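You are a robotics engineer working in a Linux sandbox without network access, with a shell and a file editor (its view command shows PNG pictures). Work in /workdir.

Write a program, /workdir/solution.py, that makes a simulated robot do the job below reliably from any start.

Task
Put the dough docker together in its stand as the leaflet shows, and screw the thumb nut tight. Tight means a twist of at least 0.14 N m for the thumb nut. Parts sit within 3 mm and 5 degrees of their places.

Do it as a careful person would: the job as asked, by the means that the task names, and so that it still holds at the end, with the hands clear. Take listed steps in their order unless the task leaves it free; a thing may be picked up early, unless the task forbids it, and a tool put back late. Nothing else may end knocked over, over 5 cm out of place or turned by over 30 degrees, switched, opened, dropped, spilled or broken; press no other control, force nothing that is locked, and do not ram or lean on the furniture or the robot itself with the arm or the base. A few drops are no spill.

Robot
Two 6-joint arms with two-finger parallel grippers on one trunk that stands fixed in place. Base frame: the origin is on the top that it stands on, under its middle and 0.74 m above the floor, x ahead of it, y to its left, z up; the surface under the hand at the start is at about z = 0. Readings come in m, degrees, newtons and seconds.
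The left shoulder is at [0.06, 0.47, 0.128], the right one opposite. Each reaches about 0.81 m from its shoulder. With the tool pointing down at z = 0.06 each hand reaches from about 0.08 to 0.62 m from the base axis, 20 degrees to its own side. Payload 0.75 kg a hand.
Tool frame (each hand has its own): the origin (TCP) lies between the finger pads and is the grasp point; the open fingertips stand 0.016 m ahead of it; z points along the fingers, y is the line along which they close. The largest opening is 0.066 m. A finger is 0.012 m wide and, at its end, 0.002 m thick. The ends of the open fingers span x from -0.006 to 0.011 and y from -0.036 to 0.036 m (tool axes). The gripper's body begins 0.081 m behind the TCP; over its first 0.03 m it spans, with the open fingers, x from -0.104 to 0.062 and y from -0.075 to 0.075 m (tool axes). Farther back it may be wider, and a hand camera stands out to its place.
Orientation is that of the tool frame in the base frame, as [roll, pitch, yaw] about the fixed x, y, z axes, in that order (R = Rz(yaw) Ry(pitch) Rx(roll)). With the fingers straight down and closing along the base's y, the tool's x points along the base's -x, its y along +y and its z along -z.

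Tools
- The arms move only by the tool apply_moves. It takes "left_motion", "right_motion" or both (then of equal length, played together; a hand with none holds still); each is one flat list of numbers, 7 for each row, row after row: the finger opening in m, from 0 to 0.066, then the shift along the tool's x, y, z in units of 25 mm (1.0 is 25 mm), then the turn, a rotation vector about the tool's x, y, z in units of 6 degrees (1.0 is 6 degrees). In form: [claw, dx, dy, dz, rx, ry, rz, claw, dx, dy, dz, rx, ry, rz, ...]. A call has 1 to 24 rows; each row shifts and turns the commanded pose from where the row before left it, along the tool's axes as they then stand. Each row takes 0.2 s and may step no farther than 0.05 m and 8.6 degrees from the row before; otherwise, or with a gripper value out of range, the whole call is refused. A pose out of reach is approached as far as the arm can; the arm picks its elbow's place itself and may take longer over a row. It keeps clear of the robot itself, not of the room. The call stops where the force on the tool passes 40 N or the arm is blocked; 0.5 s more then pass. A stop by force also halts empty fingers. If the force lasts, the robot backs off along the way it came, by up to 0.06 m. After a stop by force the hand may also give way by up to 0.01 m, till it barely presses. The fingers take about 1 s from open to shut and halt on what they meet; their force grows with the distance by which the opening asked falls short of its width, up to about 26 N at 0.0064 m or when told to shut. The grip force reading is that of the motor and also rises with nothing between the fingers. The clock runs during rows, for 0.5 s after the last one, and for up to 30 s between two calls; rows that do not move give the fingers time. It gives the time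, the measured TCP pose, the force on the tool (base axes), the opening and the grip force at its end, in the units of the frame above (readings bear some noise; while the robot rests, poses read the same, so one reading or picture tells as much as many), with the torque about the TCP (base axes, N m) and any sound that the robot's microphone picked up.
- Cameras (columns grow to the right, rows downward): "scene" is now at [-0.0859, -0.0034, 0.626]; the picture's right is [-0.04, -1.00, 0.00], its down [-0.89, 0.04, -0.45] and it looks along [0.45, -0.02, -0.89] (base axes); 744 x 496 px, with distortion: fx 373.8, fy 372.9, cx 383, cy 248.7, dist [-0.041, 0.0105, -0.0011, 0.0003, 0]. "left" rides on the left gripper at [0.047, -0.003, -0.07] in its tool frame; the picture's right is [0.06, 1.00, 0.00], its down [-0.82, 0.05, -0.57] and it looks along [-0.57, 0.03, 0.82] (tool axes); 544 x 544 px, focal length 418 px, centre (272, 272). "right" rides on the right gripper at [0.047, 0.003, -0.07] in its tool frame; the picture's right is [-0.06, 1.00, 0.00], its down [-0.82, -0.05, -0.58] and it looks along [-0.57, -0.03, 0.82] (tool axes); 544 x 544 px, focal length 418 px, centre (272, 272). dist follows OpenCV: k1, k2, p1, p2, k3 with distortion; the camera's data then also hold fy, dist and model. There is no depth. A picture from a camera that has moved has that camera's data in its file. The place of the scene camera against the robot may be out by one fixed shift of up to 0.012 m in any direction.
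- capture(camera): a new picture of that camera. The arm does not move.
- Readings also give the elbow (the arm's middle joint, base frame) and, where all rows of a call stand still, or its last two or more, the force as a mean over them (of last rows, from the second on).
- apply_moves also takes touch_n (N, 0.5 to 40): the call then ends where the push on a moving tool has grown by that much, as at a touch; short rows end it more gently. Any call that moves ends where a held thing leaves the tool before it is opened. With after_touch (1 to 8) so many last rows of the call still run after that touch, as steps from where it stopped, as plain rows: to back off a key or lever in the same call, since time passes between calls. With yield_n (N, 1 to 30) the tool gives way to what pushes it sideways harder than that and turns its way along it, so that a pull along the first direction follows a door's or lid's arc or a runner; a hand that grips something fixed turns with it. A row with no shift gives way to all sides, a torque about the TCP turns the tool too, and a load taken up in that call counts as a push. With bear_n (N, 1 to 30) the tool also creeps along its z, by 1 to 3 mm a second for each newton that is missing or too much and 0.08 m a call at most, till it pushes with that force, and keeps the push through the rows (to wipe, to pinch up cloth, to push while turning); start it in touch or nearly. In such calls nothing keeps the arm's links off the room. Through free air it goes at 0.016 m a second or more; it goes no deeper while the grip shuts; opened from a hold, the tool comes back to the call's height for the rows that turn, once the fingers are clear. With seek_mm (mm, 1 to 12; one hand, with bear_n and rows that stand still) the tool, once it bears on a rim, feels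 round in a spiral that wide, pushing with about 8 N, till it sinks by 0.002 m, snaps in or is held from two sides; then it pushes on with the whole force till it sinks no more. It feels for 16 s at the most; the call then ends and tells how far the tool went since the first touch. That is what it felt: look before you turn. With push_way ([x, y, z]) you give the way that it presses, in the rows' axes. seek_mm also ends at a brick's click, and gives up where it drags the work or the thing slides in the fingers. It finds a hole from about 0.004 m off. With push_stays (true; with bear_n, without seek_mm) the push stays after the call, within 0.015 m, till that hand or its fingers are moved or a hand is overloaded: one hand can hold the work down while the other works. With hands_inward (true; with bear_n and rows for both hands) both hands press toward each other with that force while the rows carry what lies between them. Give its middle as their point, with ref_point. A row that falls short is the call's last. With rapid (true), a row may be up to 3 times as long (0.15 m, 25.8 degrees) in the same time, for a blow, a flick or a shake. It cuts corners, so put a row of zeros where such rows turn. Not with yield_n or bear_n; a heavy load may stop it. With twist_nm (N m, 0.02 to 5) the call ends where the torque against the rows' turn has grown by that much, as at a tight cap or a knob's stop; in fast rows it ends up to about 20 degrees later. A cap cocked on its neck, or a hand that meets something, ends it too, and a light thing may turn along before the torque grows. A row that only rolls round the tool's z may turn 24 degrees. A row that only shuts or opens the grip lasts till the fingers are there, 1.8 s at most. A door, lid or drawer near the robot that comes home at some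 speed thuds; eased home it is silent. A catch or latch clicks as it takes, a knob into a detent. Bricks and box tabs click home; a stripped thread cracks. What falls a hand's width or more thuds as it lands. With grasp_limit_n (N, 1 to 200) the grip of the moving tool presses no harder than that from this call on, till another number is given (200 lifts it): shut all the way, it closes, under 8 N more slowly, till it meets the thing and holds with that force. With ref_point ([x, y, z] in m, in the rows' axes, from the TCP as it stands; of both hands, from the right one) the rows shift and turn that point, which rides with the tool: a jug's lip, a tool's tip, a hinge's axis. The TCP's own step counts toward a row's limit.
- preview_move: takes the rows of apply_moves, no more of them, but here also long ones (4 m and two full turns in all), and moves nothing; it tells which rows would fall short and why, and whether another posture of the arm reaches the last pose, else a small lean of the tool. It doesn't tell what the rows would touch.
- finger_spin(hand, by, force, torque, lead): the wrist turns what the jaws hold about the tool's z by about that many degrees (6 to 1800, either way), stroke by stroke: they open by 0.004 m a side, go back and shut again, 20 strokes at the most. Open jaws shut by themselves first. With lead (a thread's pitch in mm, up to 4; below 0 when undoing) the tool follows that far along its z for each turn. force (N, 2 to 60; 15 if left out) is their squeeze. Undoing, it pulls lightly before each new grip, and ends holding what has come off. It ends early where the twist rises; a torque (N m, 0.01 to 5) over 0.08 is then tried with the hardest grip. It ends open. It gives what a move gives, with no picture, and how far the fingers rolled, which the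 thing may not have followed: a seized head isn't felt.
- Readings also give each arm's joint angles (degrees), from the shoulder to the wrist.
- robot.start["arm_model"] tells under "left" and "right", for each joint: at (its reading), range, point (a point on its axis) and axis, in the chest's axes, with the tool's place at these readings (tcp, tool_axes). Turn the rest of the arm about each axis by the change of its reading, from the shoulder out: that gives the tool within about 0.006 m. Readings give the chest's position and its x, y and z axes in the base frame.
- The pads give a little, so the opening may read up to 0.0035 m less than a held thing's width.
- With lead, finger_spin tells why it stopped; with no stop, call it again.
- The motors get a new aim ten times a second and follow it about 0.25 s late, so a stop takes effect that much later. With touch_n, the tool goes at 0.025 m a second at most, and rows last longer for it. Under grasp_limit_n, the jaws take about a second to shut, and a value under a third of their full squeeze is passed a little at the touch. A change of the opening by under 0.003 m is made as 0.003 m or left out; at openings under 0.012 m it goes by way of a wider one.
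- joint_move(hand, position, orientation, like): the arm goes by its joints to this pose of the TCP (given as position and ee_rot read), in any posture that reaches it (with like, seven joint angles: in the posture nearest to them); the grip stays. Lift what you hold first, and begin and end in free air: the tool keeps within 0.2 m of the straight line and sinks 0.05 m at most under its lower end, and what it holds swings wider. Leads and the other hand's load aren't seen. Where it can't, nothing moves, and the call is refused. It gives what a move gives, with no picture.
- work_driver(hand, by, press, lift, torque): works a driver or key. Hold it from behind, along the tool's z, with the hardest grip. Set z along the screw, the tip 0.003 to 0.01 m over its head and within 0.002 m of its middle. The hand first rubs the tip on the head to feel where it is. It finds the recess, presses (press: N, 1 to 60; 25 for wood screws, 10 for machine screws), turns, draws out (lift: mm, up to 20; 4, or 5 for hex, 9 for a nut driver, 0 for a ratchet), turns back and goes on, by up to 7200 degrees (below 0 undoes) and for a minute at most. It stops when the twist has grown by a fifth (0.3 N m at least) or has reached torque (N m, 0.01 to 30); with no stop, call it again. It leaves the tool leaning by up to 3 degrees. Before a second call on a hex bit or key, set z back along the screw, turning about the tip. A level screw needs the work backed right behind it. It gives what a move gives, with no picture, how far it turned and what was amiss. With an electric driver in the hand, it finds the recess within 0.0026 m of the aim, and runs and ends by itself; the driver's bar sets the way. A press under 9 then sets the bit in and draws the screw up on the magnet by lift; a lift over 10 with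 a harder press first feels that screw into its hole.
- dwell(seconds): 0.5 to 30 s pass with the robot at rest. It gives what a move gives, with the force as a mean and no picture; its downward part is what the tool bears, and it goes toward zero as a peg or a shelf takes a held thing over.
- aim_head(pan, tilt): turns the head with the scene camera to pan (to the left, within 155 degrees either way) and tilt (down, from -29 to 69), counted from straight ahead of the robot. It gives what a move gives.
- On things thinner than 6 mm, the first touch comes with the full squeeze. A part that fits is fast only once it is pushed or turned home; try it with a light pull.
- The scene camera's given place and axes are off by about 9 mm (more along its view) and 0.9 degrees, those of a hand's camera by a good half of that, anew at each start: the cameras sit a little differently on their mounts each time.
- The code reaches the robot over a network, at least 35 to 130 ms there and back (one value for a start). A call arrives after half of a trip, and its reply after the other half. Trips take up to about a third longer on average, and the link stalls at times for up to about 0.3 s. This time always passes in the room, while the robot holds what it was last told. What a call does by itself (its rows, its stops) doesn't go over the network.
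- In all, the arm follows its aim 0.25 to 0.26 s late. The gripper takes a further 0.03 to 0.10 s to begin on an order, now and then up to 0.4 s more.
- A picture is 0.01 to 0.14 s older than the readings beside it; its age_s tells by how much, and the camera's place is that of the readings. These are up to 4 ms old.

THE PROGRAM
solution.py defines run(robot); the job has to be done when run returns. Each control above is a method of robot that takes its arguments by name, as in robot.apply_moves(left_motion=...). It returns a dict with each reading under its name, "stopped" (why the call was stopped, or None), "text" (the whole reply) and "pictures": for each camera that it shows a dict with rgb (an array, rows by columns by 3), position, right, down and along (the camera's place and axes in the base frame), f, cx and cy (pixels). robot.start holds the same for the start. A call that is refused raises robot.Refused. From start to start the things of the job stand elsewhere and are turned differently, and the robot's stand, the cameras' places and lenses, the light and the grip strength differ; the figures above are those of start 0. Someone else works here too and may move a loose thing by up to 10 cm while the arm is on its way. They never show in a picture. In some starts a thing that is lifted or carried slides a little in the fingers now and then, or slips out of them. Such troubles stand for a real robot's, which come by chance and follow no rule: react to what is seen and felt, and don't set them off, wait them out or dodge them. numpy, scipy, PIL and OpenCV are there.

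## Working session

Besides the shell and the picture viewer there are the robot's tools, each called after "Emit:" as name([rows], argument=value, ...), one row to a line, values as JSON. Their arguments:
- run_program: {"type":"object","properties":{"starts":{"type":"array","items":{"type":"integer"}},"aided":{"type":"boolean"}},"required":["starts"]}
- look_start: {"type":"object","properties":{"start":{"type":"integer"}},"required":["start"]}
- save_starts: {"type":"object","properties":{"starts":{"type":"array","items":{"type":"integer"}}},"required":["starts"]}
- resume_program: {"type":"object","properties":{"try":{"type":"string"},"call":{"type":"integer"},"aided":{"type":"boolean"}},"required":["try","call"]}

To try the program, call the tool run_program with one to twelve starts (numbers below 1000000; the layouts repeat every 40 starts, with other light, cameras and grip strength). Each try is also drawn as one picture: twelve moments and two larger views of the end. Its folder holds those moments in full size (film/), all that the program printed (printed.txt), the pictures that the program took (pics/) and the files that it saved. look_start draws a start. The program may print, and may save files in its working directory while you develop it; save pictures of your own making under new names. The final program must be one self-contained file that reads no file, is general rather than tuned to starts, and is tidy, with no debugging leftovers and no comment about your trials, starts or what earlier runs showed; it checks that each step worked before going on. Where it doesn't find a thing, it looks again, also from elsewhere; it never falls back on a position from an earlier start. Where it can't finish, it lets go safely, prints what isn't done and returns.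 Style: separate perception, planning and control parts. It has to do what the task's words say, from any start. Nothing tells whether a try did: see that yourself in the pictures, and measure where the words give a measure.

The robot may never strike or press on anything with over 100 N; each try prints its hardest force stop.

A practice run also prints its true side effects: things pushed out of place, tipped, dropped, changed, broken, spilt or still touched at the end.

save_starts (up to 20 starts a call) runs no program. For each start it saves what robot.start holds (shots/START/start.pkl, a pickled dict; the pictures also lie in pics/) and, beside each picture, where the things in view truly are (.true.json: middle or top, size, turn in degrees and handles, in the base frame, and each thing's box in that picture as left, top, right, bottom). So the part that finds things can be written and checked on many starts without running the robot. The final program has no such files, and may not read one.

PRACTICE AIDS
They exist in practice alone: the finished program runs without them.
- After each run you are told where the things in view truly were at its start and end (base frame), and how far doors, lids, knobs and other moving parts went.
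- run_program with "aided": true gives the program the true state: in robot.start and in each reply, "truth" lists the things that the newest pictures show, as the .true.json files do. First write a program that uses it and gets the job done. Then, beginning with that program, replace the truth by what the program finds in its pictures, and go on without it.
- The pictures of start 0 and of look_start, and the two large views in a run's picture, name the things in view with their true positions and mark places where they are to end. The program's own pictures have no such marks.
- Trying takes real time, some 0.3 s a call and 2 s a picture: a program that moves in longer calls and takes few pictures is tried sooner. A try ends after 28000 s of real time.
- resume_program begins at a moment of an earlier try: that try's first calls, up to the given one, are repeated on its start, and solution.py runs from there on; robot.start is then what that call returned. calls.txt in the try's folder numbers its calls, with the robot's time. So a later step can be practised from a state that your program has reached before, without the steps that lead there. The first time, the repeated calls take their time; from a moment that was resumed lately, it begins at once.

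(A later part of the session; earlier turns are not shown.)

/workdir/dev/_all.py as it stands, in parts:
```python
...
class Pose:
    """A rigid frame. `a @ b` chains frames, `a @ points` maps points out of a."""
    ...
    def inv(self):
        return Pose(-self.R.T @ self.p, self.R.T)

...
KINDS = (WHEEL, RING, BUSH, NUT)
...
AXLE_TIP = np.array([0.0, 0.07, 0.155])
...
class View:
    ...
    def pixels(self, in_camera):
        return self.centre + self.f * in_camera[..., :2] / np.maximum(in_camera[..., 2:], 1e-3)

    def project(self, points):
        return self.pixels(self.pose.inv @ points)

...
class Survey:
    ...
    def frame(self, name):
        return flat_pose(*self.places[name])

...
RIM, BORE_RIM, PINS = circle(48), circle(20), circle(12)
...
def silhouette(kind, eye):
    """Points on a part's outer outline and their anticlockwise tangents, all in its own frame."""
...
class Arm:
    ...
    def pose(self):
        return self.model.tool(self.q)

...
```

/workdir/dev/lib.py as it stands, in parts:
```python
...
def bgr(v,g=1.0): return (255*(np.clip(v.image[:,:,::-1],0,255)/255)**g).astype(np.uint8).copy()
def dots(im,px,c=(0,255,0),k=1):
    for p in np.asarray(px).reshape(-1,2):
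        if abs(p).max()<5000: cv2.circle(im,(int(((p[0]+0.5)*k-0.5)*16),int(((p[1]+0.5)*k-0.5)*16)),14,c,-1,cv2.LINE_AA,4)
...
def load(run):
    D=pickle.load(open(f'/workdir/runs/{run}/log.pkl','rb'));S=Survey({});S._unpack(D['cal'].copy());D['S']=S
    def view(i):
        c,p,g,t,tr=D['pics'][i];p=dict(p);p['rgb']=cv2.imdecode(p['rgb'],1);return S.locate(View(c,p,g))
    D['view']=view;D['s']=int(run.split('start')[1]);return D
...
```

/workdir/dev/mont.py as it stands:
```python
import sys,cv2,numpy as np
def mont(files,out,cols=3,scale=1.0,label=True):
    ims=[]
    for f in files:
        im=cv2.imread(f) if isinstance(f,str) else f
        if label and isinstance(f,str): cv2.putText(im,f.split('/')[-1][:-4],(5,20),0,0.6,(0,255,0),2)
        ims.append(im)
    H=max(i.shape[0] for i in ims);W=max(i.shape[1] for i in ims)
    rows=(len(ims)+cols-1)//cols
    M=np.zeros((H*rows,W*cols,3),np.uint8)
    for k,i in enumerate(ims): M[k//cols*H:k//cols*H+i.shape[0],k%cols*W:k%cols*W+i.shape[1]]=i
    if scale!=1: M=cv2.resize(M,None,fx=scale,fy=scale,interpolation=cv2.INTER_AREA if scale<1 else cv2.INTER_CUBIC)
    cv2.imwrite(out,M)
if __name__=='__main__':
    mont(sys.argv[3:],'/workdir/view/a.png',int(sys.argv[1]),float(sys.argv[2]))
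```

Emit:
run_program(starts=[40,47,50,51,53,64,65,66,70,71,75,44], aided=true)

```text
start 40: the program ran to its end; ended at 694 s after 614 calls; force stops 0; side effects: none; picture: runs/019_start40/film.png
truly, at the start (base frame, m): end bush middle [0.09, -0.158, 0.009], turned 36.0 degrees; pin wheel middle [-0.022, 0.212, 0.013], turned 72.0 degrees; spacer ring middle [0.133, -0.214, 0.013], turned -12.0 degrees; pin wheel middle [-0.008, 0.302, 0.014], turned 21.0 degrees; spacer ring middle [0.054, -0.313, 0.013], turned -81.0 degrees; pin wheel middle [0.069, 0.164, 0.014], turned 89.0 degrees; spacer ring middle [0.199, -0.312, 0.013], turned 81.0 degrees; pin wheel middle [0.162, 0.287, 0.014], turned -90.0 degrees; spacer ring middle [-0.021, -0.308, 0.01], turned -62.0 degrees; pin wheel middle [0.203, 0.159, 0.014], turned -170.0 degrees; end bush middle [0.073, -0.22, 0.013], turned 73.0 degrees; thumb nut middle [0.008, -0.171, 0.017], turned -114.0 degrees; dough docker leaflet middle [0.389, 0.037, 0.133], turned -87.0 degrees; docker handle middle [0.167, -0.024, 0.084], turned -90.0 degrees; docker stand middle [0.167, -0.01, 0.045], turned -90.0 degrees; yellow parts board middle [0.12, -0.243, 0.004], turned -91.0 degrees
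truly, at the end (base frame, m): pin wheel middle [-0.022, 0.212, 0.013], turned 72.0 degrees; pin wheel middle [-0.008, 0.302, 0.014], turned 21.0 degrees; spacer ring middle [0.166, 0.06, 0.095], turned -175.0 degrees; pin wheel middle [0.167, 0.059, 0.084], turned 151.0 degrees; pin wheel middle [0.167, 0.06, 0.063], turned 90.0 degrees; spacer ring middle [-0.021, -0.308, 0.01], turned -63.0 degrees; pin wheel middle [0.167, 0.06, 0.041], turned -150.0 degrees; end bush middle [0.073, -0.221, 0.013], turned 73.0 degrees; thumb nut middle [0.008, -0.171, 0.017], turned -114.0 degrees; blue wheel board middle [0.117, 0.24, 0.004], turned -90.0 degrees; yellow parts board middle [0.12, -0.244, 0.004], turned -91.0 degrees; napkin middle [0.312, -0.521, 0.016], its own corners [[0.353, -0.553, 0.001], [0.301, -0.612, 0.016], [0.208, -0.491, 0.001], [0.41, -0.395, 0.001]], 34% lying open; dough docker leaflet middle [0.389, 0.037, 0.133], turned -87.0 degrees; docker handle middle [0.167, -0.025, 0.084], turned -90.0 degrees; docker stand middle [0.167, -0.01, 0.045], turned -90.0 degrees
Setback: the right arm finds no way.
Setback: the pin wheel is no longer where it was.
Setback: the right arm finds no way.
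Setback: the pin wheel is no longer where it was.
Setback: the right arm finds no way.
Setback: the pin wheel is no longer where it was.
Setback: the right arm finds no way.
Setback: the pin wheel is no longer where it was.
Setback: the right arm finds no way.
Setback: the pin wheel is no longer where it was.
Not finished: the pin wheel could not be put on. Still to be fitted: pin wheel, spacer ring, pin wheel, end bush, thumb nut.

start 47: the program ran to its end; ended at 805 s after 665 calls; force stops 0; side effects: none; picture: runs/019_start47/film.png
truly, at the start (base frame, m): end bush middle [0.028, -0.21, 0.013], turned 37.0 degrees; pin wheel middle [-0.027, 0.253, 0.011], turned 135.0 degrees; spacer ring middle [0.147, -0.301, 0.013], turned -32.0 degrees; pin wheel middle [0.072, 0.287, 0.014], turned -90.0 degrees; spacer ring middle [0.176, -0.235, 0.013], turned 117.0 degrees; pin wheel middle [0.077, 0.157, 0.014], turned -126.0 degrees; spacer ring middle [0.227, -0.218, 0.013], turned 106.0 degrees; pin wheel middle [0.149, 0.269, 0.014], turned 87.0 degrees; spacer ring middle [0.125, -0.237, 0.013], turned 83.0 degrees; pin wheel middle [0.216, 0.137, 0.011], turned -4.0 degrees; end bush middle [-0.013, -0.317, 0.012], turned 32.0 degrees; thumb nut middle [0.228, -0.158, 0.014], turned -94.0 degrees; dough docker leaflet middle [0.388, 0.08, 0.133], turned -94.0 degrees; docker handle middle [0.167, -0.025, 0.084], turned -90.0 degrees; docker stand middle [0.167, -0.01, 0.045], turned -90.0 degrees; yellow parts board middle [0.107, -0.24, 0.004], turned -90.0 degrees
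truly, at the end (base frame, m): pin wheel middle [-0.027, 0.253, 0.011], turned 135.0 degrees; pin wheel middle [0.167, 0.059, 0.106], turned 0.0 degrees; pin wheel middle [0.167, 0.059, 0.084], turned -58.0 degrees; pin wheel middle [0.167, 0.059, 0.063], turned -122.0 degrees; spacer ring middle [0.167, 0.059, 0.117], turned -19.0 degrees; pin wheel middle [0.167, 0.059, 0.041], turned 3.0 degrees; end bush middle [-0.013, -0.319, 0.011], turned 33.0 degrees; thumb nut middle [0.228, -0.158, 0.014], turned -95.0 degrees; dough docker leaflet middle [0.388, 0.08, 0.133], turned -94.0 degrees; blue wheel board middle [0.117, 0.24, 0.004], turned -90.0 degrees; napkin middle [0.312, -0.521, 0.016], its own corners [[0.352, -0.553, 0.001], [0.3, -0.612, 0.016], [0.208, -0.491, 0.001], [0.41, -0.395, 0.001]], 34% lying open; yellow parts board middle [0.107, -0.24, 0.004], turned -90.0 degrees; docker handle middle [0.167, -0.025, 0.084], turned -90.0 degrees; docker stand middle [0.167, -0.01, 0.045], turned -90.0 degrees
Setback: the pin wheel is no longer where it was.
Setback: the left arm was stopped: out of reach.
Setback: the pin wheel is no longer where it was.
Setback: the pin wheel is no longer where it was.
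Setback: the pin wheel is no longer where it was.
Setback: the pin wheel is no longer where it was.
Setback: the pin wheel is no longer where it was.
Setback: the pin wheel is no longer where it was.
Setback: the pin wheel is no longer where it was.
Setback: the pin wheel is no longer where it was.
Not finished: the pin wheel could not be put on. Still to be fitted: pin wheel, end bush, thumb nut.

start 50: the program ran to its end; ended at 1107 s after 881 calls; force stops 0; side effects: none; picture: runs/019_start50/film.png
truly, at the start (base frame, m): end bush middle [0.235, -0.251, 0.013], turned 72.0 degrees; pin wheel middle [0.029, 0.193, 0.014], turned -90.0 degrees; spacer ring middle [0.004, -0.319, 0.01], turned 44.0 degrees; pin wheel middle [0.072, 0.287, 0.014], turned -90.0 degrees; spacer ring middle [0.248, -0.184, 0.01], turned -123.0 degrees; pin wheel middle [0.128, 0.161, 0.014], turned -155.0 degrees; spacer ring middle [0.122, -0.278, 0.013], turned -116.0 degrees; pin wheel middle [-0.003, 0.279, 0.014], turned 157.0 degrees; spacer ring middle [0.25, -0.308, 0.005], turned -12.0 degrees; pin wheel middle [0.205, 0.193, 0.014], turned -90.0 degrees; end bush middle [0.006, -0.242, 0.013], turned -97.0 degrees; thumb nut middle [0.182, -0.319, 0.017], turned 109.0 degrees; dough docker leaflet middle [0.39, 0.051, 0.133], turned -92.0 degrees; docker handle middle [0.167, -0.025, 0.084], turned -90.0 degrees; docker stand middle [0.167, -0.01, 0.045], turned -90.0 degrees; blue wheel board middle [0.117, 0.24, 0.004], turned -90.0 degrees
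truly, at the end (base frame, m): end bush middle [0.167, 0.06, 0.03], turned -153.0 degrees; pin wheel middle [0.167, 0.06, 0.106], turned 57.0 degrees; pin wheel middle [0.167, 0.059, 0.084], turned -1.0 degrees; pin wheel middle [0.167, 0.059, 0.063], turned -56.0 degrees; pin wheel middle [0.167, 0.06, 0.128], turned -93.0 degrees; pin wheel middle [0.167, 0.06, 0.041], turned 177.0 degrees; end bush middle [0.167, 0.059, 0.139], turned -160.0 degrees; thumb nut middle [0.167, 0.059, 0.154], turned -36.0 degrees; dough docker leaflet middle [0.39, 0.051, 0.133], turned -92.0 degrees; blue wheel board middle [0.117, 0.24, 0.004], turned -90.0 degrees; napkin middle [0.312, -0.521, 0.016], its own corners [[0.352, -0.553, 0.001], [0.3, -0.612, 0.016], [0.208, -0.491, 0.001], [0.41, -0.395, 0.001]], 34% lying open; yellow parts board middle [0.103, -0.245, 0.004], turned -94.0 degrees; docker handle middle [0.167, -0.025, 0.084], turned -90.0 degrees; docker stand middle [0.167, -0.01, 0.045], turned -90.0 degrees
Setback: there is no spacer ring where one seemed to lie.
The docker is put together; the nut was tightened with 0.21 N m.

start 51: the program ran to its end; ended at 966 s after 798 calls; force stops 0; side effects: none; picture: runs/019_start51/film.png
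truly, at the start (base frame, m): end bush middle [0.105, -0.188, 0.013], turned 55.0 degrees; pin wheel middle [-0.022, 0.197, 0.013], turned -113.0 degrees; spacer ring middle [0.247, -0.298, 0.01], turned 21.0 degrees; pin wheel middle [0.072, 0.287, 0.014], turned -90.0 degrees; spacer ring middle [0.002, -0.32, 0.01], turned 0.0 degrees; pin wheel middle [0.095, 0.183, 0.014], turned -25.0 degrees; spacer ring middle [0.159, -0.175, 0.013], turned 163.0 degrees; pin wheel middle [0.162, 0.287, 0.014], turned -90.0 degrees; spacer ring middle [0.143, -0.326, 0.01], turned -5.0 degrees; pin wheel middle [0.217, 0.21, 0.014], turned -17.0 degrees; end bush middle [0.156, -0.27, 0.013], turned -19.0 degrees; thumb nut middle [-0.036, -0.195, 0.014], turned 97.0 degrees; docker handle middle [0.167, -0.025, 0.084], turned -90.0 degrees; dough docker leaflet middle [0.375, 0.05, 0.133], turned -91.0 degrees; docker stand middle [0.167, -0.01, 0.045], turned -90.0 degrees; blue wheel board middle [0.117, 0.24, 0.004], turned -90.0 degrees
truly, at the end (base frame, m): end bush middle [0.105, -0.188, 0.013], turned 55.0 degrees; pin wheel middle [-0.022, 0.197, 0.012], turned -114.0 degrees; pin wheel middle [0.167, 0.06, 0.106], turned 0.0 degrees; spacer ring middle [0.168, 0.06, 0.117], turned 171.0 degrees; pin wheel middle [0.167, 0.06, 0.084], turned 29.0 degrees; pin wheel middle [0.167, 0.06, 0.063], turned -80.0 degrees; pin wheel middle [0.168, 0.06, 0.041], turned -120.0 degrees; end bush middle [0.167, 0.06, 0.03], turned -149.0 degrees; thumb nut middle [-0.036, -0.195, 0.014], turned 97.0 degrees; dough docker leaflet middle [0.375, 0.05, 0.133], turned -91.0 degrees; blue wheel board middle [0.118, 0.239, 0.004], turned -90.0 degrees; napkin middle [0.312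, -0.521, 0.016], its own corners [[0.352, -0.553, 0.001], [0.3, -0.612, 0.016], [0.208, -0.491, 0.001], [0.41, -0.395, 0.001]], 34% lying open; yellow parts board middle [0.107, -0.24, 0.004], turned -90.0 degrees; docker handle middle [0.167, -0.025, 0.084], turned -90.0 degrees; docker stand middle [0.167, -0.01, 0.045], turned -90.0 degrees
Setback: the pin wheel does not sit well in the fingers.
Setback: the pin wheel is no longer where it was.
Setback: the pin wheel is no longer where it was.
Setback: the pin wheel is no longer where it was.
Setback: the pin wheel is no longer where it was.
Setback: the pin wheel is no longer where it was.
Setback: the pin wheel is no longer where it was.
Setback: the pin wheel is no longer where it was.
Setback: the pin wheel is no longer where it was.
Setback: the pin wheel is no longer where it was.
Setback: the pin wheel is no longer where it was.
Not finished: the pin wheel could not be put on. Still to be fitted: pin wheel, end bush, thumb nut.

start 53: the program ran to its end; ended at 993 s after 779 calls; force stops 0; side effects: none; picture: runs/019_start53/film.png
truly, at the start (base frame, m): end bush middle [0.213, -0.224, 0.013], turned 60.0 degrees; pin wheel middle [-0.002, 0.243, 0.014], turned -58.0 degrees; spacer ring middle [0.07, -0.176, 0.013], turned 108.0 degrees; pin wheel middle [0.077, 0.297, 0.014], turned -93.0 degrees; spacer ring middle [0.051, -0.271, 0.013], turned 103.0 degrees; pin wheel middle [0.118, 0.201, 0.014], turned -93.0 degrees; spacer ring middle [0.238, -0.175, 0.011], turned 84.0 degrees; pin wheel middle [0.151, 0.28, 0.014], turned 56.0 degrees; spacer ring middle [0.102, -0.279, 0.013], turned -118.0 degrees; pin wheel middle [0.204, 0.155, 0.014], turned -93.0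 degrees; end bush middle [-0.011, -0.165, 0.01], turned -2.0 degrees; thumb nut middle [0.255, -0.283, 0.013], turned 87.0 degrees; docker handle middle [0.167, -0.024, 0.084], turned -90.0 degrees; dough docker leaflet middle [0.395, 0.048, 0.133], turned -95.0 degrees; docker stand middle [0.167, -0.01, 0.045], turned -90.0 degrees; blue wheel board middle [0.12, 0.248, 0.004], turned -93.0 degrees
truly, at the end (base frame, m): end bush middle [0.167, 0.06, 0.03], turned -65.0 degrees; pin wheel middle [0.167, 0.06, 0.128], turned 89.0 degrees; pin wheel middle [0.167, 0.06, 0.106], turned 0.0 degrees; pin wheel middle [0.167, 0.06, 0.084], turned 8.0 degrees; pin wheel middle [0.167, 0.06, 0.063], turned 4.0 degrees; pin wheel middle [0.167, 0.06, 0.041], turned 7.0 degrees; end bush middle [-0.012, -0.165, 0.01], turned -2.0 degrees; thumb nut middle [0.255, -0.283, 0.013], turned 87.0 degrees; blue wheel board middle [0.12, 0.248, 0.004], turned -93.0 degrees; dough docker leaflet middle [0.395, 0.048, 0.133], turned -95.0 degrees; napkin middle [0.312, -0.521, 0.016], its own corners [[0.353, -0.553, 0.001], [0.301, -0.612, 0.016], [0.208, -0.491, 0.001], [0.41, -0.395, 0.001]], 34% lying open; yellow parts board middle [0.101, -0.244, 0.004], turned -88.0 degrees; docker handle middle [0.167, -0.025, 0.084], turned -90.0 degrees; docker stand middle [0.167, -0.01, 0.045], turned -90.0 degrees
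Setback: the end bush is no longer where it was.
Setback: the end bush is no longer where it was.
Setback: the end bush is no longer where it was.
Setback: the end bush is no longer where it was.
Setback: the end bush is no longer where it was.
Setback: the end bush is no longer where it was.
Setback: the end bush is no longer where it was.
Setback: the end bush is no longer where it was.
Setback: the end bush is no longer where it was.
Setback: the end bush is no longer where it was.
Not finished: the end bush could not be put on. Still to be fitted: end bush, thumb nut.

start 64: the program ran to its end; ended at 510 s after 453 calls; force stops 0; side effects: none; picture: runs/019_start64/film.png
truly, at the start (base frame, m): end bush middle [0.122, -0.208, 0.013], turned 0.0 degrees; pin wheel middle [0.079, 0.143, 0.014], turned -90.0 degrees; spacer ring middle [0.267, -0.353, 0.013], turned -114.0 degrees; pin wheel middle [0.105, 0.254, 0.014], turned -112.0 degrees; spacer ring middle [0.219, -0.228, 0.013], turned 170.0 degrees; pin wheel middle [0.167, 0.143, 0.014], turned -90.0 degrees; spacer ring middle [0.056, -0.27, 0.013], turned 156.0 degrees; pin wheel middle [0.212, 0.237, 0.014], turned -90.0 degrees; spacer ring middle [0.062, -0.229, 0.013], turned 104.0 degrees; pin wheel middle [0.243, 0.108, 0.014], turned 152.0 degrees; end bush middle [0.272, -0.229, 0.013], turned -99.0 degrees; thumb nut middle [0.119, -0.365, 0.013], turned 90.0 degrees; docker handle middle [0.217, -0.075, 0.084], turned -90.0 degrees; yellow parts board middle [0.173, -0.282, 0.004], turned -91.0 degrees; docker stand middle [0.217, -0.06, 0.045], turned -90.0 degrees; dough docker leaflet middle [0.435, 0.005, 0.133], turned -91.0 degrees
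truly, at the end (base frame, m): end bush middle [0.122, -0.208, 0.013], turned 0.0 degrees; pin wheel middle [0.217, 0.01, 0.084], turned -28.0 degrees; spacer ring middle [0.217, 0.01, 0.052], turned 52.0 degrees; pin wheel middle [0.217, 0.01, 0.063], turned 3.0 degrees; spacer ring middle [0.217, 0.01, 0.074], turned 90.0 degrees; pin wheel middle [0.167, 0.143, 0.014], turned -90.0 degrees; spacer ring middle [0.056, -0.27, 0.013], turned 156.0 degrees; pin wheel middle [0.217, 0.01, 0.041], turned -117.0 degrees; spacer ring middle [0.217, 0.01, 0.095], turned 23.0 degrees; pin wheel middle [0.243, 0.108, 0.014], turned 152.0 degrees; end bush middle [0.217, 0.01, 0.03], turned -177.0 degrees; thumb nut middle [0.119, -0.365, 0.013], turned 90.0 degrees; yellow parts board middle [0.173, -0.282, 0.004], turned -91.0 degrees; docker handle middle [0.217, -0.074, 0.084], turned -90.0 degrees; blue wheel board middle [0.167, 0.19, 0.004], turned -90.0 degrees; docker stand middle [0.217, -0.06, 0.045], turned -90.0 degrees
Setback: there is no pin wheel where one seemed to lie.
Setback: there is no pin wheel where one seemed to lie.
Setback: there is no pin wheel where one seemed to lie.
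Setback: the right arm finds no way.
Setback: the right arm finds no way.
Setback: the left arm finds no way.
Setback: there is no pin wheel where one seemed to lie.
Setback: the right arm finds no way.
Setback: the right arm finds no way.
Setback: the right arm finds no way.
Not finished: the pin wheel could not be put on. Still to be fitted: pin wheel, spacer ring, pin wheel, end bush, thumb nut.

start 65: the program ran to its end; ended at 1422 s after 1194 calls; force stops 0; side effects: none; picture: runs/019_start65/film.png
truly, at the start (base frame, m): end bush middle [0.021, -0.199, 0.013], turned 135.0 degrees; pin wheel middle [0.008, 0.22, 0.014], turned -141.0 degrees; spacer ring middle [0.158, -0.257, 0.013], turned -107.0 degrees; pin wheel middle [0.074, 0.292, 0.014], turned -93.0 degrees; spacer ring middle [-0.034, -0.265, 0.01], turned -20.0 degrees; pin wheel middle [0.094, 0.203, 0.014], turned 86.0 degrees; spacer ring middle [0.197, -0.229, 0.013], turned 74.0 degrees; pin wheel middle [0.164, 0.287, 0.014], turned -93.0 degrees; spacer ring middle [0.033, -0.293, 0.013], turned -144.0 degrees; pin wheel middle [0.207, 0.148, 0.014], turned 163.0 degrees; end bush middle [0.103, -0.176, 0.012], turned -93.0 degrees; thumb nut middle [0.208, -0.183, 0.017], turned 32.0 degrees; dough docker leaflet middle [0.389, 0.087, 0.133], turned -86.0 degrees; docker handle middle [0.167, -0.024, 0.084], turned -90.0 degrees; docker stand middle [0.167, -0.01, 0.045], turned -90.0 degrees; blue wheel board middle [0.116, 0.243, 0.004], turned -93.0 degrees
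truly, at the end (base frame, m): end bush middle [0.167, 0.06, 0.139], turned 91.0 degrees; pin wheel middle [0.167, 0.06, 0.106], turned 50.0 degrees; pin wheel middle [0.167, 0.06, 0.084], turned -1.0 degrees; pin wheel middle [0.167, 0.06, 0.063], turned 107.0 degrees; pin wheel middle [0.167, 0.06, 0.041], turned -171.0 degrees; pin wheel middle [0.167, 0.06, 0.128], turned 59.0 degrees; thumb nut middle [0.167, 0.06, 0.154], turned 116.0 degrees; dough docker leaflet middle [0.389, 0.087, 0.133], turned -86.0 degrees; blue wheel board middle [0.116, 0.242, 0.004], turned -93.0 degrees; yellow parts board middle [0.106, -0.252, 0.004], turned -91.0 degrees; napkin middle [0.312, -0.521, 0.016], its own corners [[0.353, -0.553, 0.001], [0.301, -0.612, 0.016], [0.208, -0.491, 0.001], [0.41, -0.395, 0.001]], 34% lying open; docker handle middle [0.167, -0.025, 0.084], turned -90.0 degrees; docker stand middle [0.167, -0.01, 0.045], turned -90.0 degrees
Setback: the pin wheel does not go on the axle.
Setback: the pin wheel does not go on the axle.
Setback: the pin wheel does not go on the axle.
The docker is put together; the nut was tightened with 0.19 N m.

start 66: the program ran to its end; ended at 828 s after 668 calls; force stops 0; side effects: none; picture: runs/019_start66/film.png
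truly, at the start (base frame, m): end bush middle [0.215, -0.3, 0.01], turned -30.0 degrees; pin wheel middle [-0.014, 0.301, 0.014], turned 37.0 degrees; spacer ring middle [-0.015, -0.301, 0.01], turned 163.0 degrees; pin wheel middle [0.065, 0.288, 0.014], turned -90.0 degrees; spacer ring middle [0.162, -0.253, 0.013], turned -51.0 degrees; pin wheel middle [0.03, 0.186, 0.014], turned 33.0 degrees; spacer ring middle [0.117, -0.313, 0.01], turned 56.0 degrees; pin wheel middle [0.155, 0.288, 0.014], turned -90.0 degrees; spacer ring middle [-0.032, -0.179, 0.01], turned -90.0 degrees; pin wheel middle [0.176, 0.152, 0.014], turned -87.0 degrees; end bush middle [0.196, -0.166, 0.013], turned -68.0 degrees; thumb nut middle [0.247, -0.156, 0.014], turned -3.0 degrees; dough docker leaflet middle [0.393, 0.097, 0.133], turned -95.0 degrees; docker handle middle [0.167, -0.024, 0.084], turned -90.0 degrees; docker stand middle [0.167, -0.01, 0.045], turned -90.0 degrees; yellow parts board middle [0.115, -0.232, 0.004], turned -81.0 degrees
truly, at the end (base frame, m): end bush middle [0.167, 0.06, 0.03], turned 162.0 degrees; pin wheel middle [-0.014, 0.301, 0.014], turned 37.0 degrees; pin wheel middle [0.167, 0.06, 0.084], turned -26.0 degrees; pin wheel middle [0.167, 0.06, 0.106], turned -173.0 degrees; pin wheel middle [0.167, 0.06, 0.063], turned 92.0 degrees; spacer ring middle [-0.032, -0.179, 0.01], turned -90.0 degrees; pin wheel middle [0.167, 0.06, 0.041], turned 54.0 degrees; end bush middle [0.196, -0.166, 0.013], turned -68.0 degrees; thumb nut middle [0.247, -0.156, 0.014], turned -3.0 degrees; dough docker leaflet middle [0.393, 0.097, 0.133], turned -95.0 degrees; yellow parts board middle [0.115, -0.232, 0.004], turned -81.0 degrees; napkin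 middle [0.312, -0.521, 0.016], its own corners [[0.353, -0.553, 0.001], [0.301, -0.612, 0.016], [0.208, -0.491, 0.001], [0.41, -0.395, 0.001]], 34% lying open; blue wheel board middle [0.11, 0.241, 0.004], turned -90.0 degrees; docker handle middle [0.167, -0.025, 0.084], turned -90.0 degrees; docker stand middle [0.167, -0.01, 0.045], turned -90.0 degrees
Setback: the spacer ring is no longer where it was.
Setback: the spacer ring is no longer where it was.
Setback: the spacer ring is no longer where it was.
Setback: the spacer ring is no longer where it was.
Setback: the spacer ring is no longer where it was.
Setback: the spacer ring is no longer where it was.
Setback: the spacer ring is no longer where it was.
Setback: the spacer ring is no longer where it was.
Setback: the spacer ring is no longer where it was.
Setback: the spacer ring is no longer where it was.
Not finished: the spacer ring could not be put on. Still to be fitted: spacer ring, pin wheel, end bush, thumb nut.

start 70: the program ran to its end; ended at 1196 s after 1114 calls; force stops 0; side effects: none; picture: runs/019_start70/film.png
truly, at the start (base frame, m): end bush middle [0.181, -0.274, 0.013], turned -171.0 degrees; pin wheel middle [0.019, 0.212, 0.014], turned -8.0 degrees; spacer ring middle [0.229, -0.303, 0.01], turned -24.0 degrees; pin wheel middle [0.121, 0.288, 0.014], turned 165.0 degrees; spacer ring middle [0.091, -0.166, 0.013], turned -76.0 degrees; pin wheel middle [0.106, 0.207, 0.014], turned 145.0 degrees; spacer ring middle [0.005, -0.319, 0.01], turned 75.0 degrees; pin wheel middle [-0.001, 0.294, 0.014], turned 44.0 degrees; spacer ring middle [0.232, -0.156, 0.013], turned -53.0 degrees; pin wheel middle [0.212, 0.194, 0.014], turned -91.0 degrees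; end bush middle [0.003, -0.219, 0.013], turned 37.0 degrees; thumb nut middle [0.166, -0.22, 0.017], turned 169.0 degrees; dough docker leaflet middle [0.394, 0.079, 0.133], turned -85.0 degrees; docker handle middle [0.167, -0.025, 0.084], turned -90.0 degrees; docker stand middle [0.167, -0.01, 0.045], turned -90.0 degrees; yellow parts board middle [0.104, -0.231, 0.004], turned -86.0 degrees
truly, at the end (base frame, m): end bush middle [0.168, 0.06, 0.031], turned 40.0 degrees; pin wheel middle [0.159, 0.219, 0.014], turned 31.0 degrees; spacer ring middle [0.229, -0.303, 0.01], turned -24.0 degrees; pin wheel middle [0.227, 0.178, 0.014], turned 165.0 degrees; spacer ring middle [0.091, -0.166, 0.013], turned -76.0 degrees; pin wheel middle [0.163, 0.303, 0.014], turned 121.0 degrees; spacer ring middle [0.005, -0.319, 0.01], turned 75.0 degrees; pin wheel middle [0.094, 0.302, 0.014], turned 30.0 degrees; spacer ring middle [0.232, -0.156, 0.013], turned -53.0 degrees; pin wheel middle [0.228, 0.259, 0.014], turned -15.0 degrees; end bush middle [0.003, -0.219, 0.013], turned 37.0 degrees; thumb nut middle [0.166, -0.22, 0.017], turned 169.0 degrees; dough docker leaflet middle [0.395, 0.079, 0.133], turned -85.0 degrees; blue wheel board middle [0.125, 0.242, 0.004], turned -91.0 degrees; napkin middle [0.312, -0.521, 0.016], its own corners [[0.352, -0.553, 0.001], [0.3, -0.612, 0.016], [0.208, -0.491, 0.001], [0.41, -0.395, 0.001]], 34% lying open; yellow parts board middle [0.104, -0.231, 0.004], turned -86.0 degrees
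Setback: the left arm was stopped: stopped in row 6 (left hand): the held thing left the tool; the commanded pose is now the measured one.
Setback: the pin wheel does not go on the axle.
Setback: the pin wheel does not go on the axle.
Setback: the pin wheel does not go on the axle.
Setback: the pin wheel does not go on the axle.
Setback: the pin wheel does not go on the axle.
Setback: the left arm was stopped: out of reach.
Setback: the pin wheel does not go on the axle.
Not finished: the pin wheel could not be put on. Still to be fitted: pin wheel, spacer ring, pin wheel, spacer ring, pin wheel, spacer ring, pin wheel, spacer ring, pin wheel, end bush, thumb nut.

start 71: the program ran to its end; ended at 99 s after 78 calls; force stops 0; side effects: none; picture: runs/019_start71/film.png
truly, at the start (base frame, m): end bush middle [0.029, -0.162, 0.01], turned 27.0 degrees; pin wheel middle [0.008, 0.181, 0.014], turned -179.0 degrees; spacer ring middle [0.226, -0.199, 0.013], turned -5.0 degrees; pin wheel middle [0.009, 0.304, 0.014], turned -99.0 degrees; spacer ring middle [-0.039, -0.214, 0.01], turned 100.0 degrees; pin wheel middle [0.092, 0.171, 0.014], turned -174.0 degrees; spacer ring middle [0.084, -0.182, 0.013], turned -112.0 degrees; pin wheel middle [0.096, 0.291, 0.014], turned -62.0 degrees; spacer ring middle [0.165, -0.303, 0.013], turned 89.0 degrees; pin wheel middle [0.208, 0.152, 0.014], turned -101.0 degrees; end bush middle [0.228, -0.325, 0.009], turned 164.0 degrees; thumb nut middle [0.158, -0.171, 0.017], turned 158.0 degrees; dough docker leaflet middle [0.365, 0.019, 0.133], turned -89.0 degrees; docker handle middle [0.167, -0.024, 0.084], turned -90.0 degrees; docker stand middle [0.167, -0.01, 0.045], turned -90.0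 degrees; yellow parts board middle [0.108, -0.243, 0.004], turned -88.0 degrees
truly, at the end (base frame, m): end bush middle [0.029, -0.162, 0.01], turned 27.0 degrees; pin wheel middle [0.008, 0.181, 0.014], turned -179.0 degrees; spacer ring middle [0.226, -0.199, 0.013], turned -5.0 degrees; pin wheel middle [0.009, 0.304, 0.014], turned -99.0 degrees; spacer ring middle [-0.039, -0.214, 0.01], turned 100.0 degrees; pin wheel middle [0.092, 0.171, 0.014], turned -174.0 degrees; spacer ring middle [0.084, -0.182, 0.013], turned -112.0 degrees; pin wheel middle [0.096, 0.291, 0.014], turned -62.0 degrees; spacer ring middle [0.165, -0.303, 0.013], turned 89.0 degrees; pin wheel middle [0.208, 0.152, 0.014], turned -101.0 degrees; end bush middle [0.228, -0.325, 0.009], turned 164.0 degrees; thumb nut middle [0.158, -0.171, 0.017], turned 158.0 degrees; yellow parts board middle [0.108, -0.243, 0.004], turned -88.0 degrees; napkin middle [0.312, -0.521, 0.016], its own corners [[0.353, -0.553, 0.001], [0.301, -0.612, 0.016], [0.208, -0.491, 0.001], [0.41, -0.395, 0.001]], 34% lying open; blue wheel board middle [0.1, 0.244, 0.004], turned -91.0 degrees; dough docker leaflet middle [0.365, 0.019, 0.133], turned -89.0 degrees
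Not finished: the right arm was stopped: stopped in row 14 (right hand): the arm was blocked (upper arm on something outside); the commanded pose is now the measured one. Still to be fitted: end bush, pin wheel, spacer ring, pin wheel, spacer ring, pin wheel, spacer ring, pin wheel, spacer ring, pin wheel, end bush, thumb nut.

start 75: the program ran to its end; ended at 557 s after 499 calls; force stops 0; side effects: none; picture: runs/019_start75/film.png
truly, at the start (base frame, m): end bush middle [0.059, -0.212, 0.012], turned -109.0 degrees; pin wheel middle [0.028, 0.137, 0.013], turned -75.0 degrees; spacer ring middle [0.298, -0.24, 0.01], turned -99.0 degrees; pin wheel middle [0.038, 0.241, 0.014], turned 129.0 degrees; spacer ring middle [0.265, -0.344, 0.013], turned 30.0 degrees; pin wheel middle [0.183, 0.113, 0.014], turned 8.0 degrees; spacer ring middle [0.16, -0.21, 0.01], turned -149.0 degrees; pin wheel middle [0.212, 0.237, 0.014], turned -90.0 degrees; spacer ring middle [0.29, -0.293, 0.013], turned 163.0 degrees; pin wheel middle [0.272, 0.14, 0.014], turned -82.0 degrees; end bush middle [0.123, -0.326, 0.013], turned -153.0 degrees; thumb nut middle [0.234, -0.197, 0.013], turned 175.0 degrees; docker handle middle [0.217, -0.075, 0.084], turned -90.0 degrees; dough docker leaflet middle [0.437, -0.025, 0.133], turned -87.0 degrees; docker stand middle [0.217, -0.06, 0.045], turned -90.0 degrees; blue wheel board middle [0.167, 0.19, 0.004], turned -90.0 degrees
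truly, at the end (base frame, m): end bush middle [0.059, -0.212, 0.012], turned -109.0 degrees; pin wheel middle [0.217, 0.01, 0.084], turned 61.0 degrees; spacer ring middle [0.217, 0.01, 0.052], turned -18.0 degrees; pin wheel middle [0.217, 0.01, 0.063], turned -61.0 degrees; spacer ring middle [0.217, 0.01, 0.095], turned -155.0 degrees; pin wheel middle [0.187, 0.11, 0.014], turned 8.0 degrees; spacer ring middle [0.16, -0.21, 0.01], turned -149.0 degrees; pin wheel middle [0.217, 0.01, 0.041], turned -135.0 degrees; spacer ring middle [0.217, 0.011, 0.074], turned -90.0 degrees; pin wheel middle [0.276, 0.137, 0.014], turned -83.0 degrees; end bush middle [0.217, 0.01, 0.03], turned 84.0 degrees; thumb nut middle [0.234, -0.197, 0.013], turned 175.0 degrees; yellow parts board middle [0.157, -0.29, 0.004], turned -90.0 degrees; docker handle middle [0.217, -0.074, 0.084], turned -90.0 degrees; blue wheel board middle [0.171, 0.188, 0.004], turned -90.0 degrees; docker stand middle [0.217, -0.06, 0.045], turned -90.0 degrees
Setback: there is no pin wheel where one seemed to lie.
Setback: there is no pin wheel where one seemed to lie.
Setback: the right arm finds no way.
Setback: the right arm finds no way.
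Setback: the right arm finds no way.
Setback: the right arm finds no way.
Setback: the right arm finds no way.
Setback: the right arm finds no way.
Setback: the right arm finds no way.
Setback: the right arm finds no way.
Not finished: the pin wheel could not be put on. Still to be fitted: pin wheel, spacer ring, pin wheel, end bush, thumb nut.

start 44: the program ran to its end; ended at 832 s after 770 calls; force stops 0; side effects: none; picture: runs/019_start44/film.png
truly, at the start (base frame, m): end bush middle [0.193, -0.174, 0.013], turned -126.0 degrees; pin wheel middle [-0.002, 0.179, 0.014], turned 59.0 degrees; spacer ring middle [0.028, -0.166, 0.01], turned -109.0 degrees; pin wheel middle [0.155, 0.282, 0.014], turned -110.0 degrees; spacer ring middle [-0.011, -0.201, 0.013], turned -20.0 degrees; pin wheel middle [0.083, 0.149, 0.014], turned 70.0 degrees; spacer ring middle [0.149, -0.325, 0.01], turned 120.0 degrees; pin wheel middle [-0.013, 0.291, 0.014], turned 85.0 degrees; spacer ring middle [0.204, -0.328, 0.01], turned -179.0 degrees; pin wheel middle [0.228, 0.2, 0.014], turned -62.0 degrees; end bush middle [0.01, -0.282, 0.013], turned -88.0 degrees; thumb nut middle [0.048, -0.231, 0.017], turned 156.0 degrees; dough docker leaflet middle [0.389, 0.045, 0.133], turned -90.0 degrees; docker handle middle [0.167, -0.025, 0.084], turned -90.0 degrees; docker stand middle [0.167, -0.01, 0.045], turned -90.0 degrees; blue wheel board middle [0.121, 0.234, 0.004], turned -89.0 degrees
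truly, at the end (base frame, m): pin wheel middle [0.167, 0.06, 0.084], turned -146.0 degrees; pin wheel middle [0.167, 0.06, 0.041], turned 59.0 degrees; spacer ring middle [0.168, 0.06, 0.117], turned -62.0 degrees; pin wheel middle [0.167, 0.061, 0.063], turned 143.0 degrees; pin wheel middle [-0.033, 0.302, 0.008], turned 68.0 degrees; pin wheel middle [0.167, 0.06, 0.106], turned -61.0 degrees; end bush middle [0.01, -0.282, 0.013], turned -88.0 degrees; thumb nut middle [0.048, -0.231, 0.017], turned 156.0 degrees; dough docker leaflet middle [0.389, 0.045, 0.133], turned -90.0 degrees; blue wheel board middle [0.12, 0.235, 0.004], turned -90.0 degrees; yellow parts board middle [0.109, -0.244, 0.004], turned -88.0 degrees; napkin middle [0.312, -0.521, 0.016], its own corners [[0.352, -0.553, 0.001], [0.3, -0.612, 0.016], [0.208, -0.491, 0.001], [0.41, -0.395, 0.001]], 34% lying open; docker handle middle [0.167, -0.024, 0.084], turned -90.0 degrees; docker stand middle [0.167, -0.01, 0.045], turned -90.0 degrees
Setback: the left arm was stopped: stopped in row 3 (left hand): the held thing left the tool; the commanded pose is now the measured one.
Setback: the fingers missed the pin wheel.
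Setback: the right arm finds no way.
Setback: the right arm finds no way.
Setback: the right arm finds no way.
Setback: the right arm finds no way.
Setback: the right arm finds no way.
Setback: the right arm finds no way.
Setback: the right arm finds no way.
Setback: the right arm finds no way.
Setback: the right arm finds no way.
Setback: the right arm finds no way.
Setback: the right arm finds no way.
Not finished: the pin wheel could not be put on. Still to be fitted: pin wheel, end bush, thumb nut.
```

```bash
cd /workdir; ls -l --time-style=+%T runs/019_*/say.txt | awk '{print $6,$7}' | tr '\n' ' '; echo; for s in 40 47 51 53 66; do echo == $s; grep -v settle runs/019_start$s/say.txt | tail -9 | head -7| cut -c1-150; done
```

```text
12:09:55 runs/019_start40/say.txt 12:14:22 runs/019_start44/say.txt 12:12:46 runs/019_start47/say.txt 12:41:57 runs/019_start50/say.txt 12:17:01 runs/019_start51/say.txt 12:18:37 runs/019_start53/say.txt 12:04:05 runs/019_start64/say.txt 12:56:04 runs/019_start65/say.txt 12:12:17 runs/019_start66/say.txt 12:29:07 runs/019_start70/say.txt 11:50:31 runs/019_start71/say.txt 12:05:01 runs/019_start75/say.txt 
== 40
662 #109   not allowed left [  60.    2.  147.   41.   77. -158.]
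669 #109 SETBACK the right arm finds no way
669 #110 ===== 7 pin wheel [-25.  212.5  14. ] s0.43 loose 5
677 #112 inspect left [-22.6 210.9  15.9] off [ 2.4 -1.6  1.9] tilt 26 s0.75 2
686 #112   grasp False 62.0 [  66.    3.  145.   61.   65. -154.]
687 #113   again [ 1.3 -1.  -0.2] s0.33
687 #113 SETBACK the pin wheel is no longer where it was
== 47
782 #129 ===== 9 pin wheel [-26.5 251.5  14. ] s0.36 loose 3
790 #131 inspect left [-25.8 253.   12.2] off [ 0.7  1.5 -1.8] tilt 21 s0.81 2
790 #131   not allowed left [ 67. -12. 157.  59.  56.  36.]
790 #131   not allowed left [  63.   -8.  157.   63.   61. -151.]
798 #131   grasp False 62.0 [  70.  -15.  157.   58.   54. -137.]
799 #132   again [-0.   0.1  0. ] s0.34
799 #132 SETBACK the pin wheel is no longer where it was
== 51
934 #147   again [ 0.4  0.2 -0.6] s0.26
934 #147 SETBACK the pin wheel is no longer where it was
940 #148 ===== 9 pin wheel [-26.5 199.   14. ] s0.41 loose 3
949 #150 inspect left [-24.  197.2  12.5] off [ 2.5 -1.8 -1.5] tilt 25 s0.84 2
958 #150   grasp False 62.0 [  69.    7.  136.   59.   68. -144.]
959 #151   again [ 0.8  1.2 -0.4] s0.31
959 #151 SETBACK the pin wheel is no longer where it was
== 53
963 #146   again [ 0.7  0.3 -0.5] s0.13
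963 #146 SETBACK the end bush is no longer where it was
969 #147 ===== 10 end bush [ -17.5 -162.5   14. ] s0.28 loose 2
978 #149 inspect right [ -15.1 -161.1   13.3] off [ 2.4  1.4 -0.7] tilt 21 s0.80 2
986 #149   grasp False 42.0 [  70.    9.  136.   63.   60. -120.]
987 #150   again [ 1.9 -0.1 -0.3] s0.12
987 #150 SETBACK the end bush is no longer where it was
== 66
797 #130   again [ 0.7 -0.8 -0.4] s0.33
797 #130 SETBACK the spacer ring is no longer where it was
803 #131 ===== 8 spacer ring [ -29.5 -179.    14. ] s0.51 loose 4
812 #133 inspect right [ -27.8 -179.    13.3] off [ 1.7 -0.  -0.7] tilt 38 s0.90 2
820 #133   grasp False 31.0 [  71.    5.  139.   62.   63. -131.]
821 #134   again [ 1.5 -1.  -0.4] s0.30
821 #134 SETBACK the spacer ring is no longer where it was
```

```bash
cd /workdir; for s in 44 64 75; do echo == $s; grep -v settle runs/019_start$s/say.txt | grep -E "=====|inspect|SETB|grasp|no route|not allowed" | tail -24 | head -12| cut -c1-130; done; echo == 71; cat runs/019_start71/say.txt | cut -c1-200;  echo == 70; grep -E "=====|tip|SETB|at axle|cal" runs/019_start70/say.txt | head -30 | cut -c1-130
```

```text
== 44
776 #131   not allowed left [  66.   -9.  153.   47.   69. -128.]
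780 #131 SETBACK the right arm finds no way
780 #132 ===== 9 pin wheel [-32.5 301.   14. ] s0.47 loose 3
789 #134 inspect left [-30.3 302.2  10.6] off [ 2.2  1.2 -3.4] tilt 8 s0.88 2
789 #134   not allowed left [ 70. -11. 153.  43.  66.  58.]
789 #134   not allowed left [  66.   -9.  153.   47.   69. -128.]
793 #134 SETBACK the right arm finds no way
793 #135 ===== 9 pin wheel [-32.5 301.   14. ] s0.47 loose 3
802 #137 inspect left [-30.5 302.   10.5] off [ 2.   1.  -3.5] tilt 8 s0.88 2
802 #137   not allowed left [ 70. -11. 153.  43.  66.  58.]
802 #137   not allowed left [  66.   -9.  153.   47.   69. -129.]
806 #137 SETBACK the right arm finds no way
== 64
458 #77 ===== 7 pin wheel [ 434. -461.   14.] s0.03 loose 5
466 #79 inspect right [ 442.9 -472.2   11.9] off [  8.9 -11.2  -2.1] tilt 44 s0.19 1
466 #79 SETBACK there is no pin wheel where one seemed to lie
470 #80 ===== 7 pin wheel [306.5 274.   14. ] s0.04 loose 5
479 #82 inspect left [306.3 263.8  13.2] off [ -0.2 -10.2  -0.8] tilt 46 s0.18 0
479 #82 SETBACK there is no pin wheel where one seemed to lie
482 #83 ===== 7 pin wheel [186.5 -93.5  14. ] s0.01 loose 5
491 #85 inspect right [189.8 -78.9  16.5] off [ 3.3 14.6  2.5] tilt 42 s0.08 1
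491 #85 SETBACK there is no pin wheel where one seemed to lie
494 #86 ===== 7 pin wheel [ -10.  -411.5   14. ] s0.03 loose 5
494 #86 SETBACK the right arm finds no way
494 #87 ===== 7 pin wheel [ -10.  -411.5   14. ] s0.03 loose 4
== 75
482 #82   not allowed right [  42.  -26.  155.  -22.   34. -126.]
485 #82   grasp True 37.0 [ 48.  -2. 131. -19.  67. -42.]
526 #88 ===== 7 pin wheel [311. 274.  14.] s0.04 loose 5
535 #90 inspect left [304.1 265.4  13.5] off [-6.9 -8.6 -0.5] tilt 44 s0.20 0
535 #90 SETBACK there is no pin wheel where one seemed to lie
538 #91 ===== 7 pin wheel [311.  218.5  14. ] s0.03 loose 5
547 #93 inspect left [315.1 211.3  20.1] off [ 4.1 -7.2  6.1] tilt 34 s0.20 0
547 #93 SETBACK there is no pin wheel where one seemed to lie
550 #94 ===== 7 pin wheel [   0.5 -416.    14. ] s0.06 loose 5
550 #94 SETBACK the right arm finds no way
550 #95 ===== 7 pin wheel [ -77.5 -396.5   14. ] s0.03 loose 5
550 #95 SETBACK the right arm finds no way
== 71
95 #15 GAVE UP the right arm was stopped: stopped in row 14 (right hand): the arm was blocked (upper arm on something outside); the commanded pose is now the measured one
99 #15 END cpu 3
== 70
97 #18 cal {'left': 0.94, 'right': 0.93} 18
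97 #19 ===== 0 end bush [ 180.5 -275.    14. ] s0.68 loose 12
129 #23 at axle [ 70.  16.  79.  18.  66. 134.]
130 #24   tip [-0.4 -0.6  0. ] 31.6
132 #25   tip [-0.1 -0.4  0. ] 51.5
144 #26 at axle [ 70.  15.  81.  18.  63. 133.]
145 #27   tip [-0.2 -0.1  0. ] 35.3
172 #30 ===== 1 pin wheel [218. 196.  14.] s0.75 loose 11
202 #34 at axle [ 65.  -2. 101.  13.  72. 139.]
203 #35   tip [6.2 2.  0. ] 2.2
206 #36   tip [5.9 6.8 0. ] 1.1
208 #37   tip [0.  7.1 0. ] 0.9
210 #38   tip [-7. -7.  0.] 0.0
213 #39   tip [-6.9 -7.1  0. ] 0.0
216 #40   tip [-6.9 -7.1  0. ] 0.0
225 #41 at axle [ 65.  -3. 101.  14.  71. 139.]
226 #42   tip [2.1 7.2 0. ] 1.6
228 #43   tip [5.7 6.9 0. ] 1.4
230 #44   tip [-0.6  7.2  0. ] 1.2
233 #45   tip [-7. -7.  0.] 0.0
235 #46   tip [-7.1 -7.   0. ] 0.0
238 #47   tip [-7. -7.  0.] 0.0
247 #48 at axle [ 65.  -3. 101.  14.  72. 139.]
248 #49   tip [1.5 5.9 0. ] 1.3
250 #50   tip [5.9 7.3 0. ] 1.1
252 #51   tip [-0.5  7.1  0. ] 1.0
255 #52   tip [-7.1 -7.   0. ] 0.0
258 #53   tip [-6.8 -7.   0. ] 0.0
261 #54   tip [-6.9 -6.9  0. ] 0.0
268 #55 SETBACK the left arm was stopped: stopped in row 6 (left hand): the held thing left the tool; the commanded pose is now th
```

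```bash
cd /workdir/dev; cat > t15.py <<'E'
from lib import *
ims=[]
for s,i in ((40,113),(47,132),(53,150),(66,134)):
    D=load(f'019_start{s}');v=D['view'](i);R=[r for r in D['rec'] if r['tag']=='again' and r['pic']==i][0]
    k=[k for k in KINDS if k.name==R['kind']][0];im=bgr(v);fr=v.pose.inv@Pose(*R['before'])
    dots(im,v.pixels(fr@silhouette(k,fr.inv.p)[0]));ims.append(im)
D=load('019_start70')
for i in (35,38):
    v=D['view'](i);im=bgr(v);dots(im,v.project(D['S'].frame('stand')@AXLE_TIP+0.004*RIM));ims.append(im)
mont(ims,'/workdir/view/a.png',3,0.8)
E
python3 t15.py; grep -B8 -A3 -m1 "at axle \[ 65" ../runs/019_start70/say.txt | cut -c1-120
```

```text
168 #29 stack [ 0.8 -1.3  1.6] s0.54 sight 32
172 #30 ===== 1 pin wheel [218. 196.  14.] s0.75 loose 11
181 #32 inspect left [217.6 195.2  14. ] off [-0.4 -0.8  0. ] tilt 0 s0.62 2
184 #32   grasp True 66.0 [  68.   -4.  132.  -14.   45. -115.]
185 #33   again [-0.8  0.4  1.2] s0.65
187 #33   settle [ 0.9 -0.6 -0.2 -0.  -1.4  0.3]
189 #33   gap 49.9 expect p[ 4.5  0.4 13. ] lean 13.7 roll 0.3 s0.00
193 #34   held p[ 2.6 -0.  13.1] lean 14.6 roll 0.6 s0.65 gap 49.6
202 #34 at axle [ 65.  -2. 101.  13.  72. 139.]
203 #35   held p[ 2.5 -0.  13.4] lean 15.1 roll 0.7 s0.64 gap 49.6
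203 #35   tip [6.2 2.  0. ] 2.2
206 #36   held p[ 2.5 -0.  13.4] lean 15.2 roll 0.5 s0.64 gap 49.6
```

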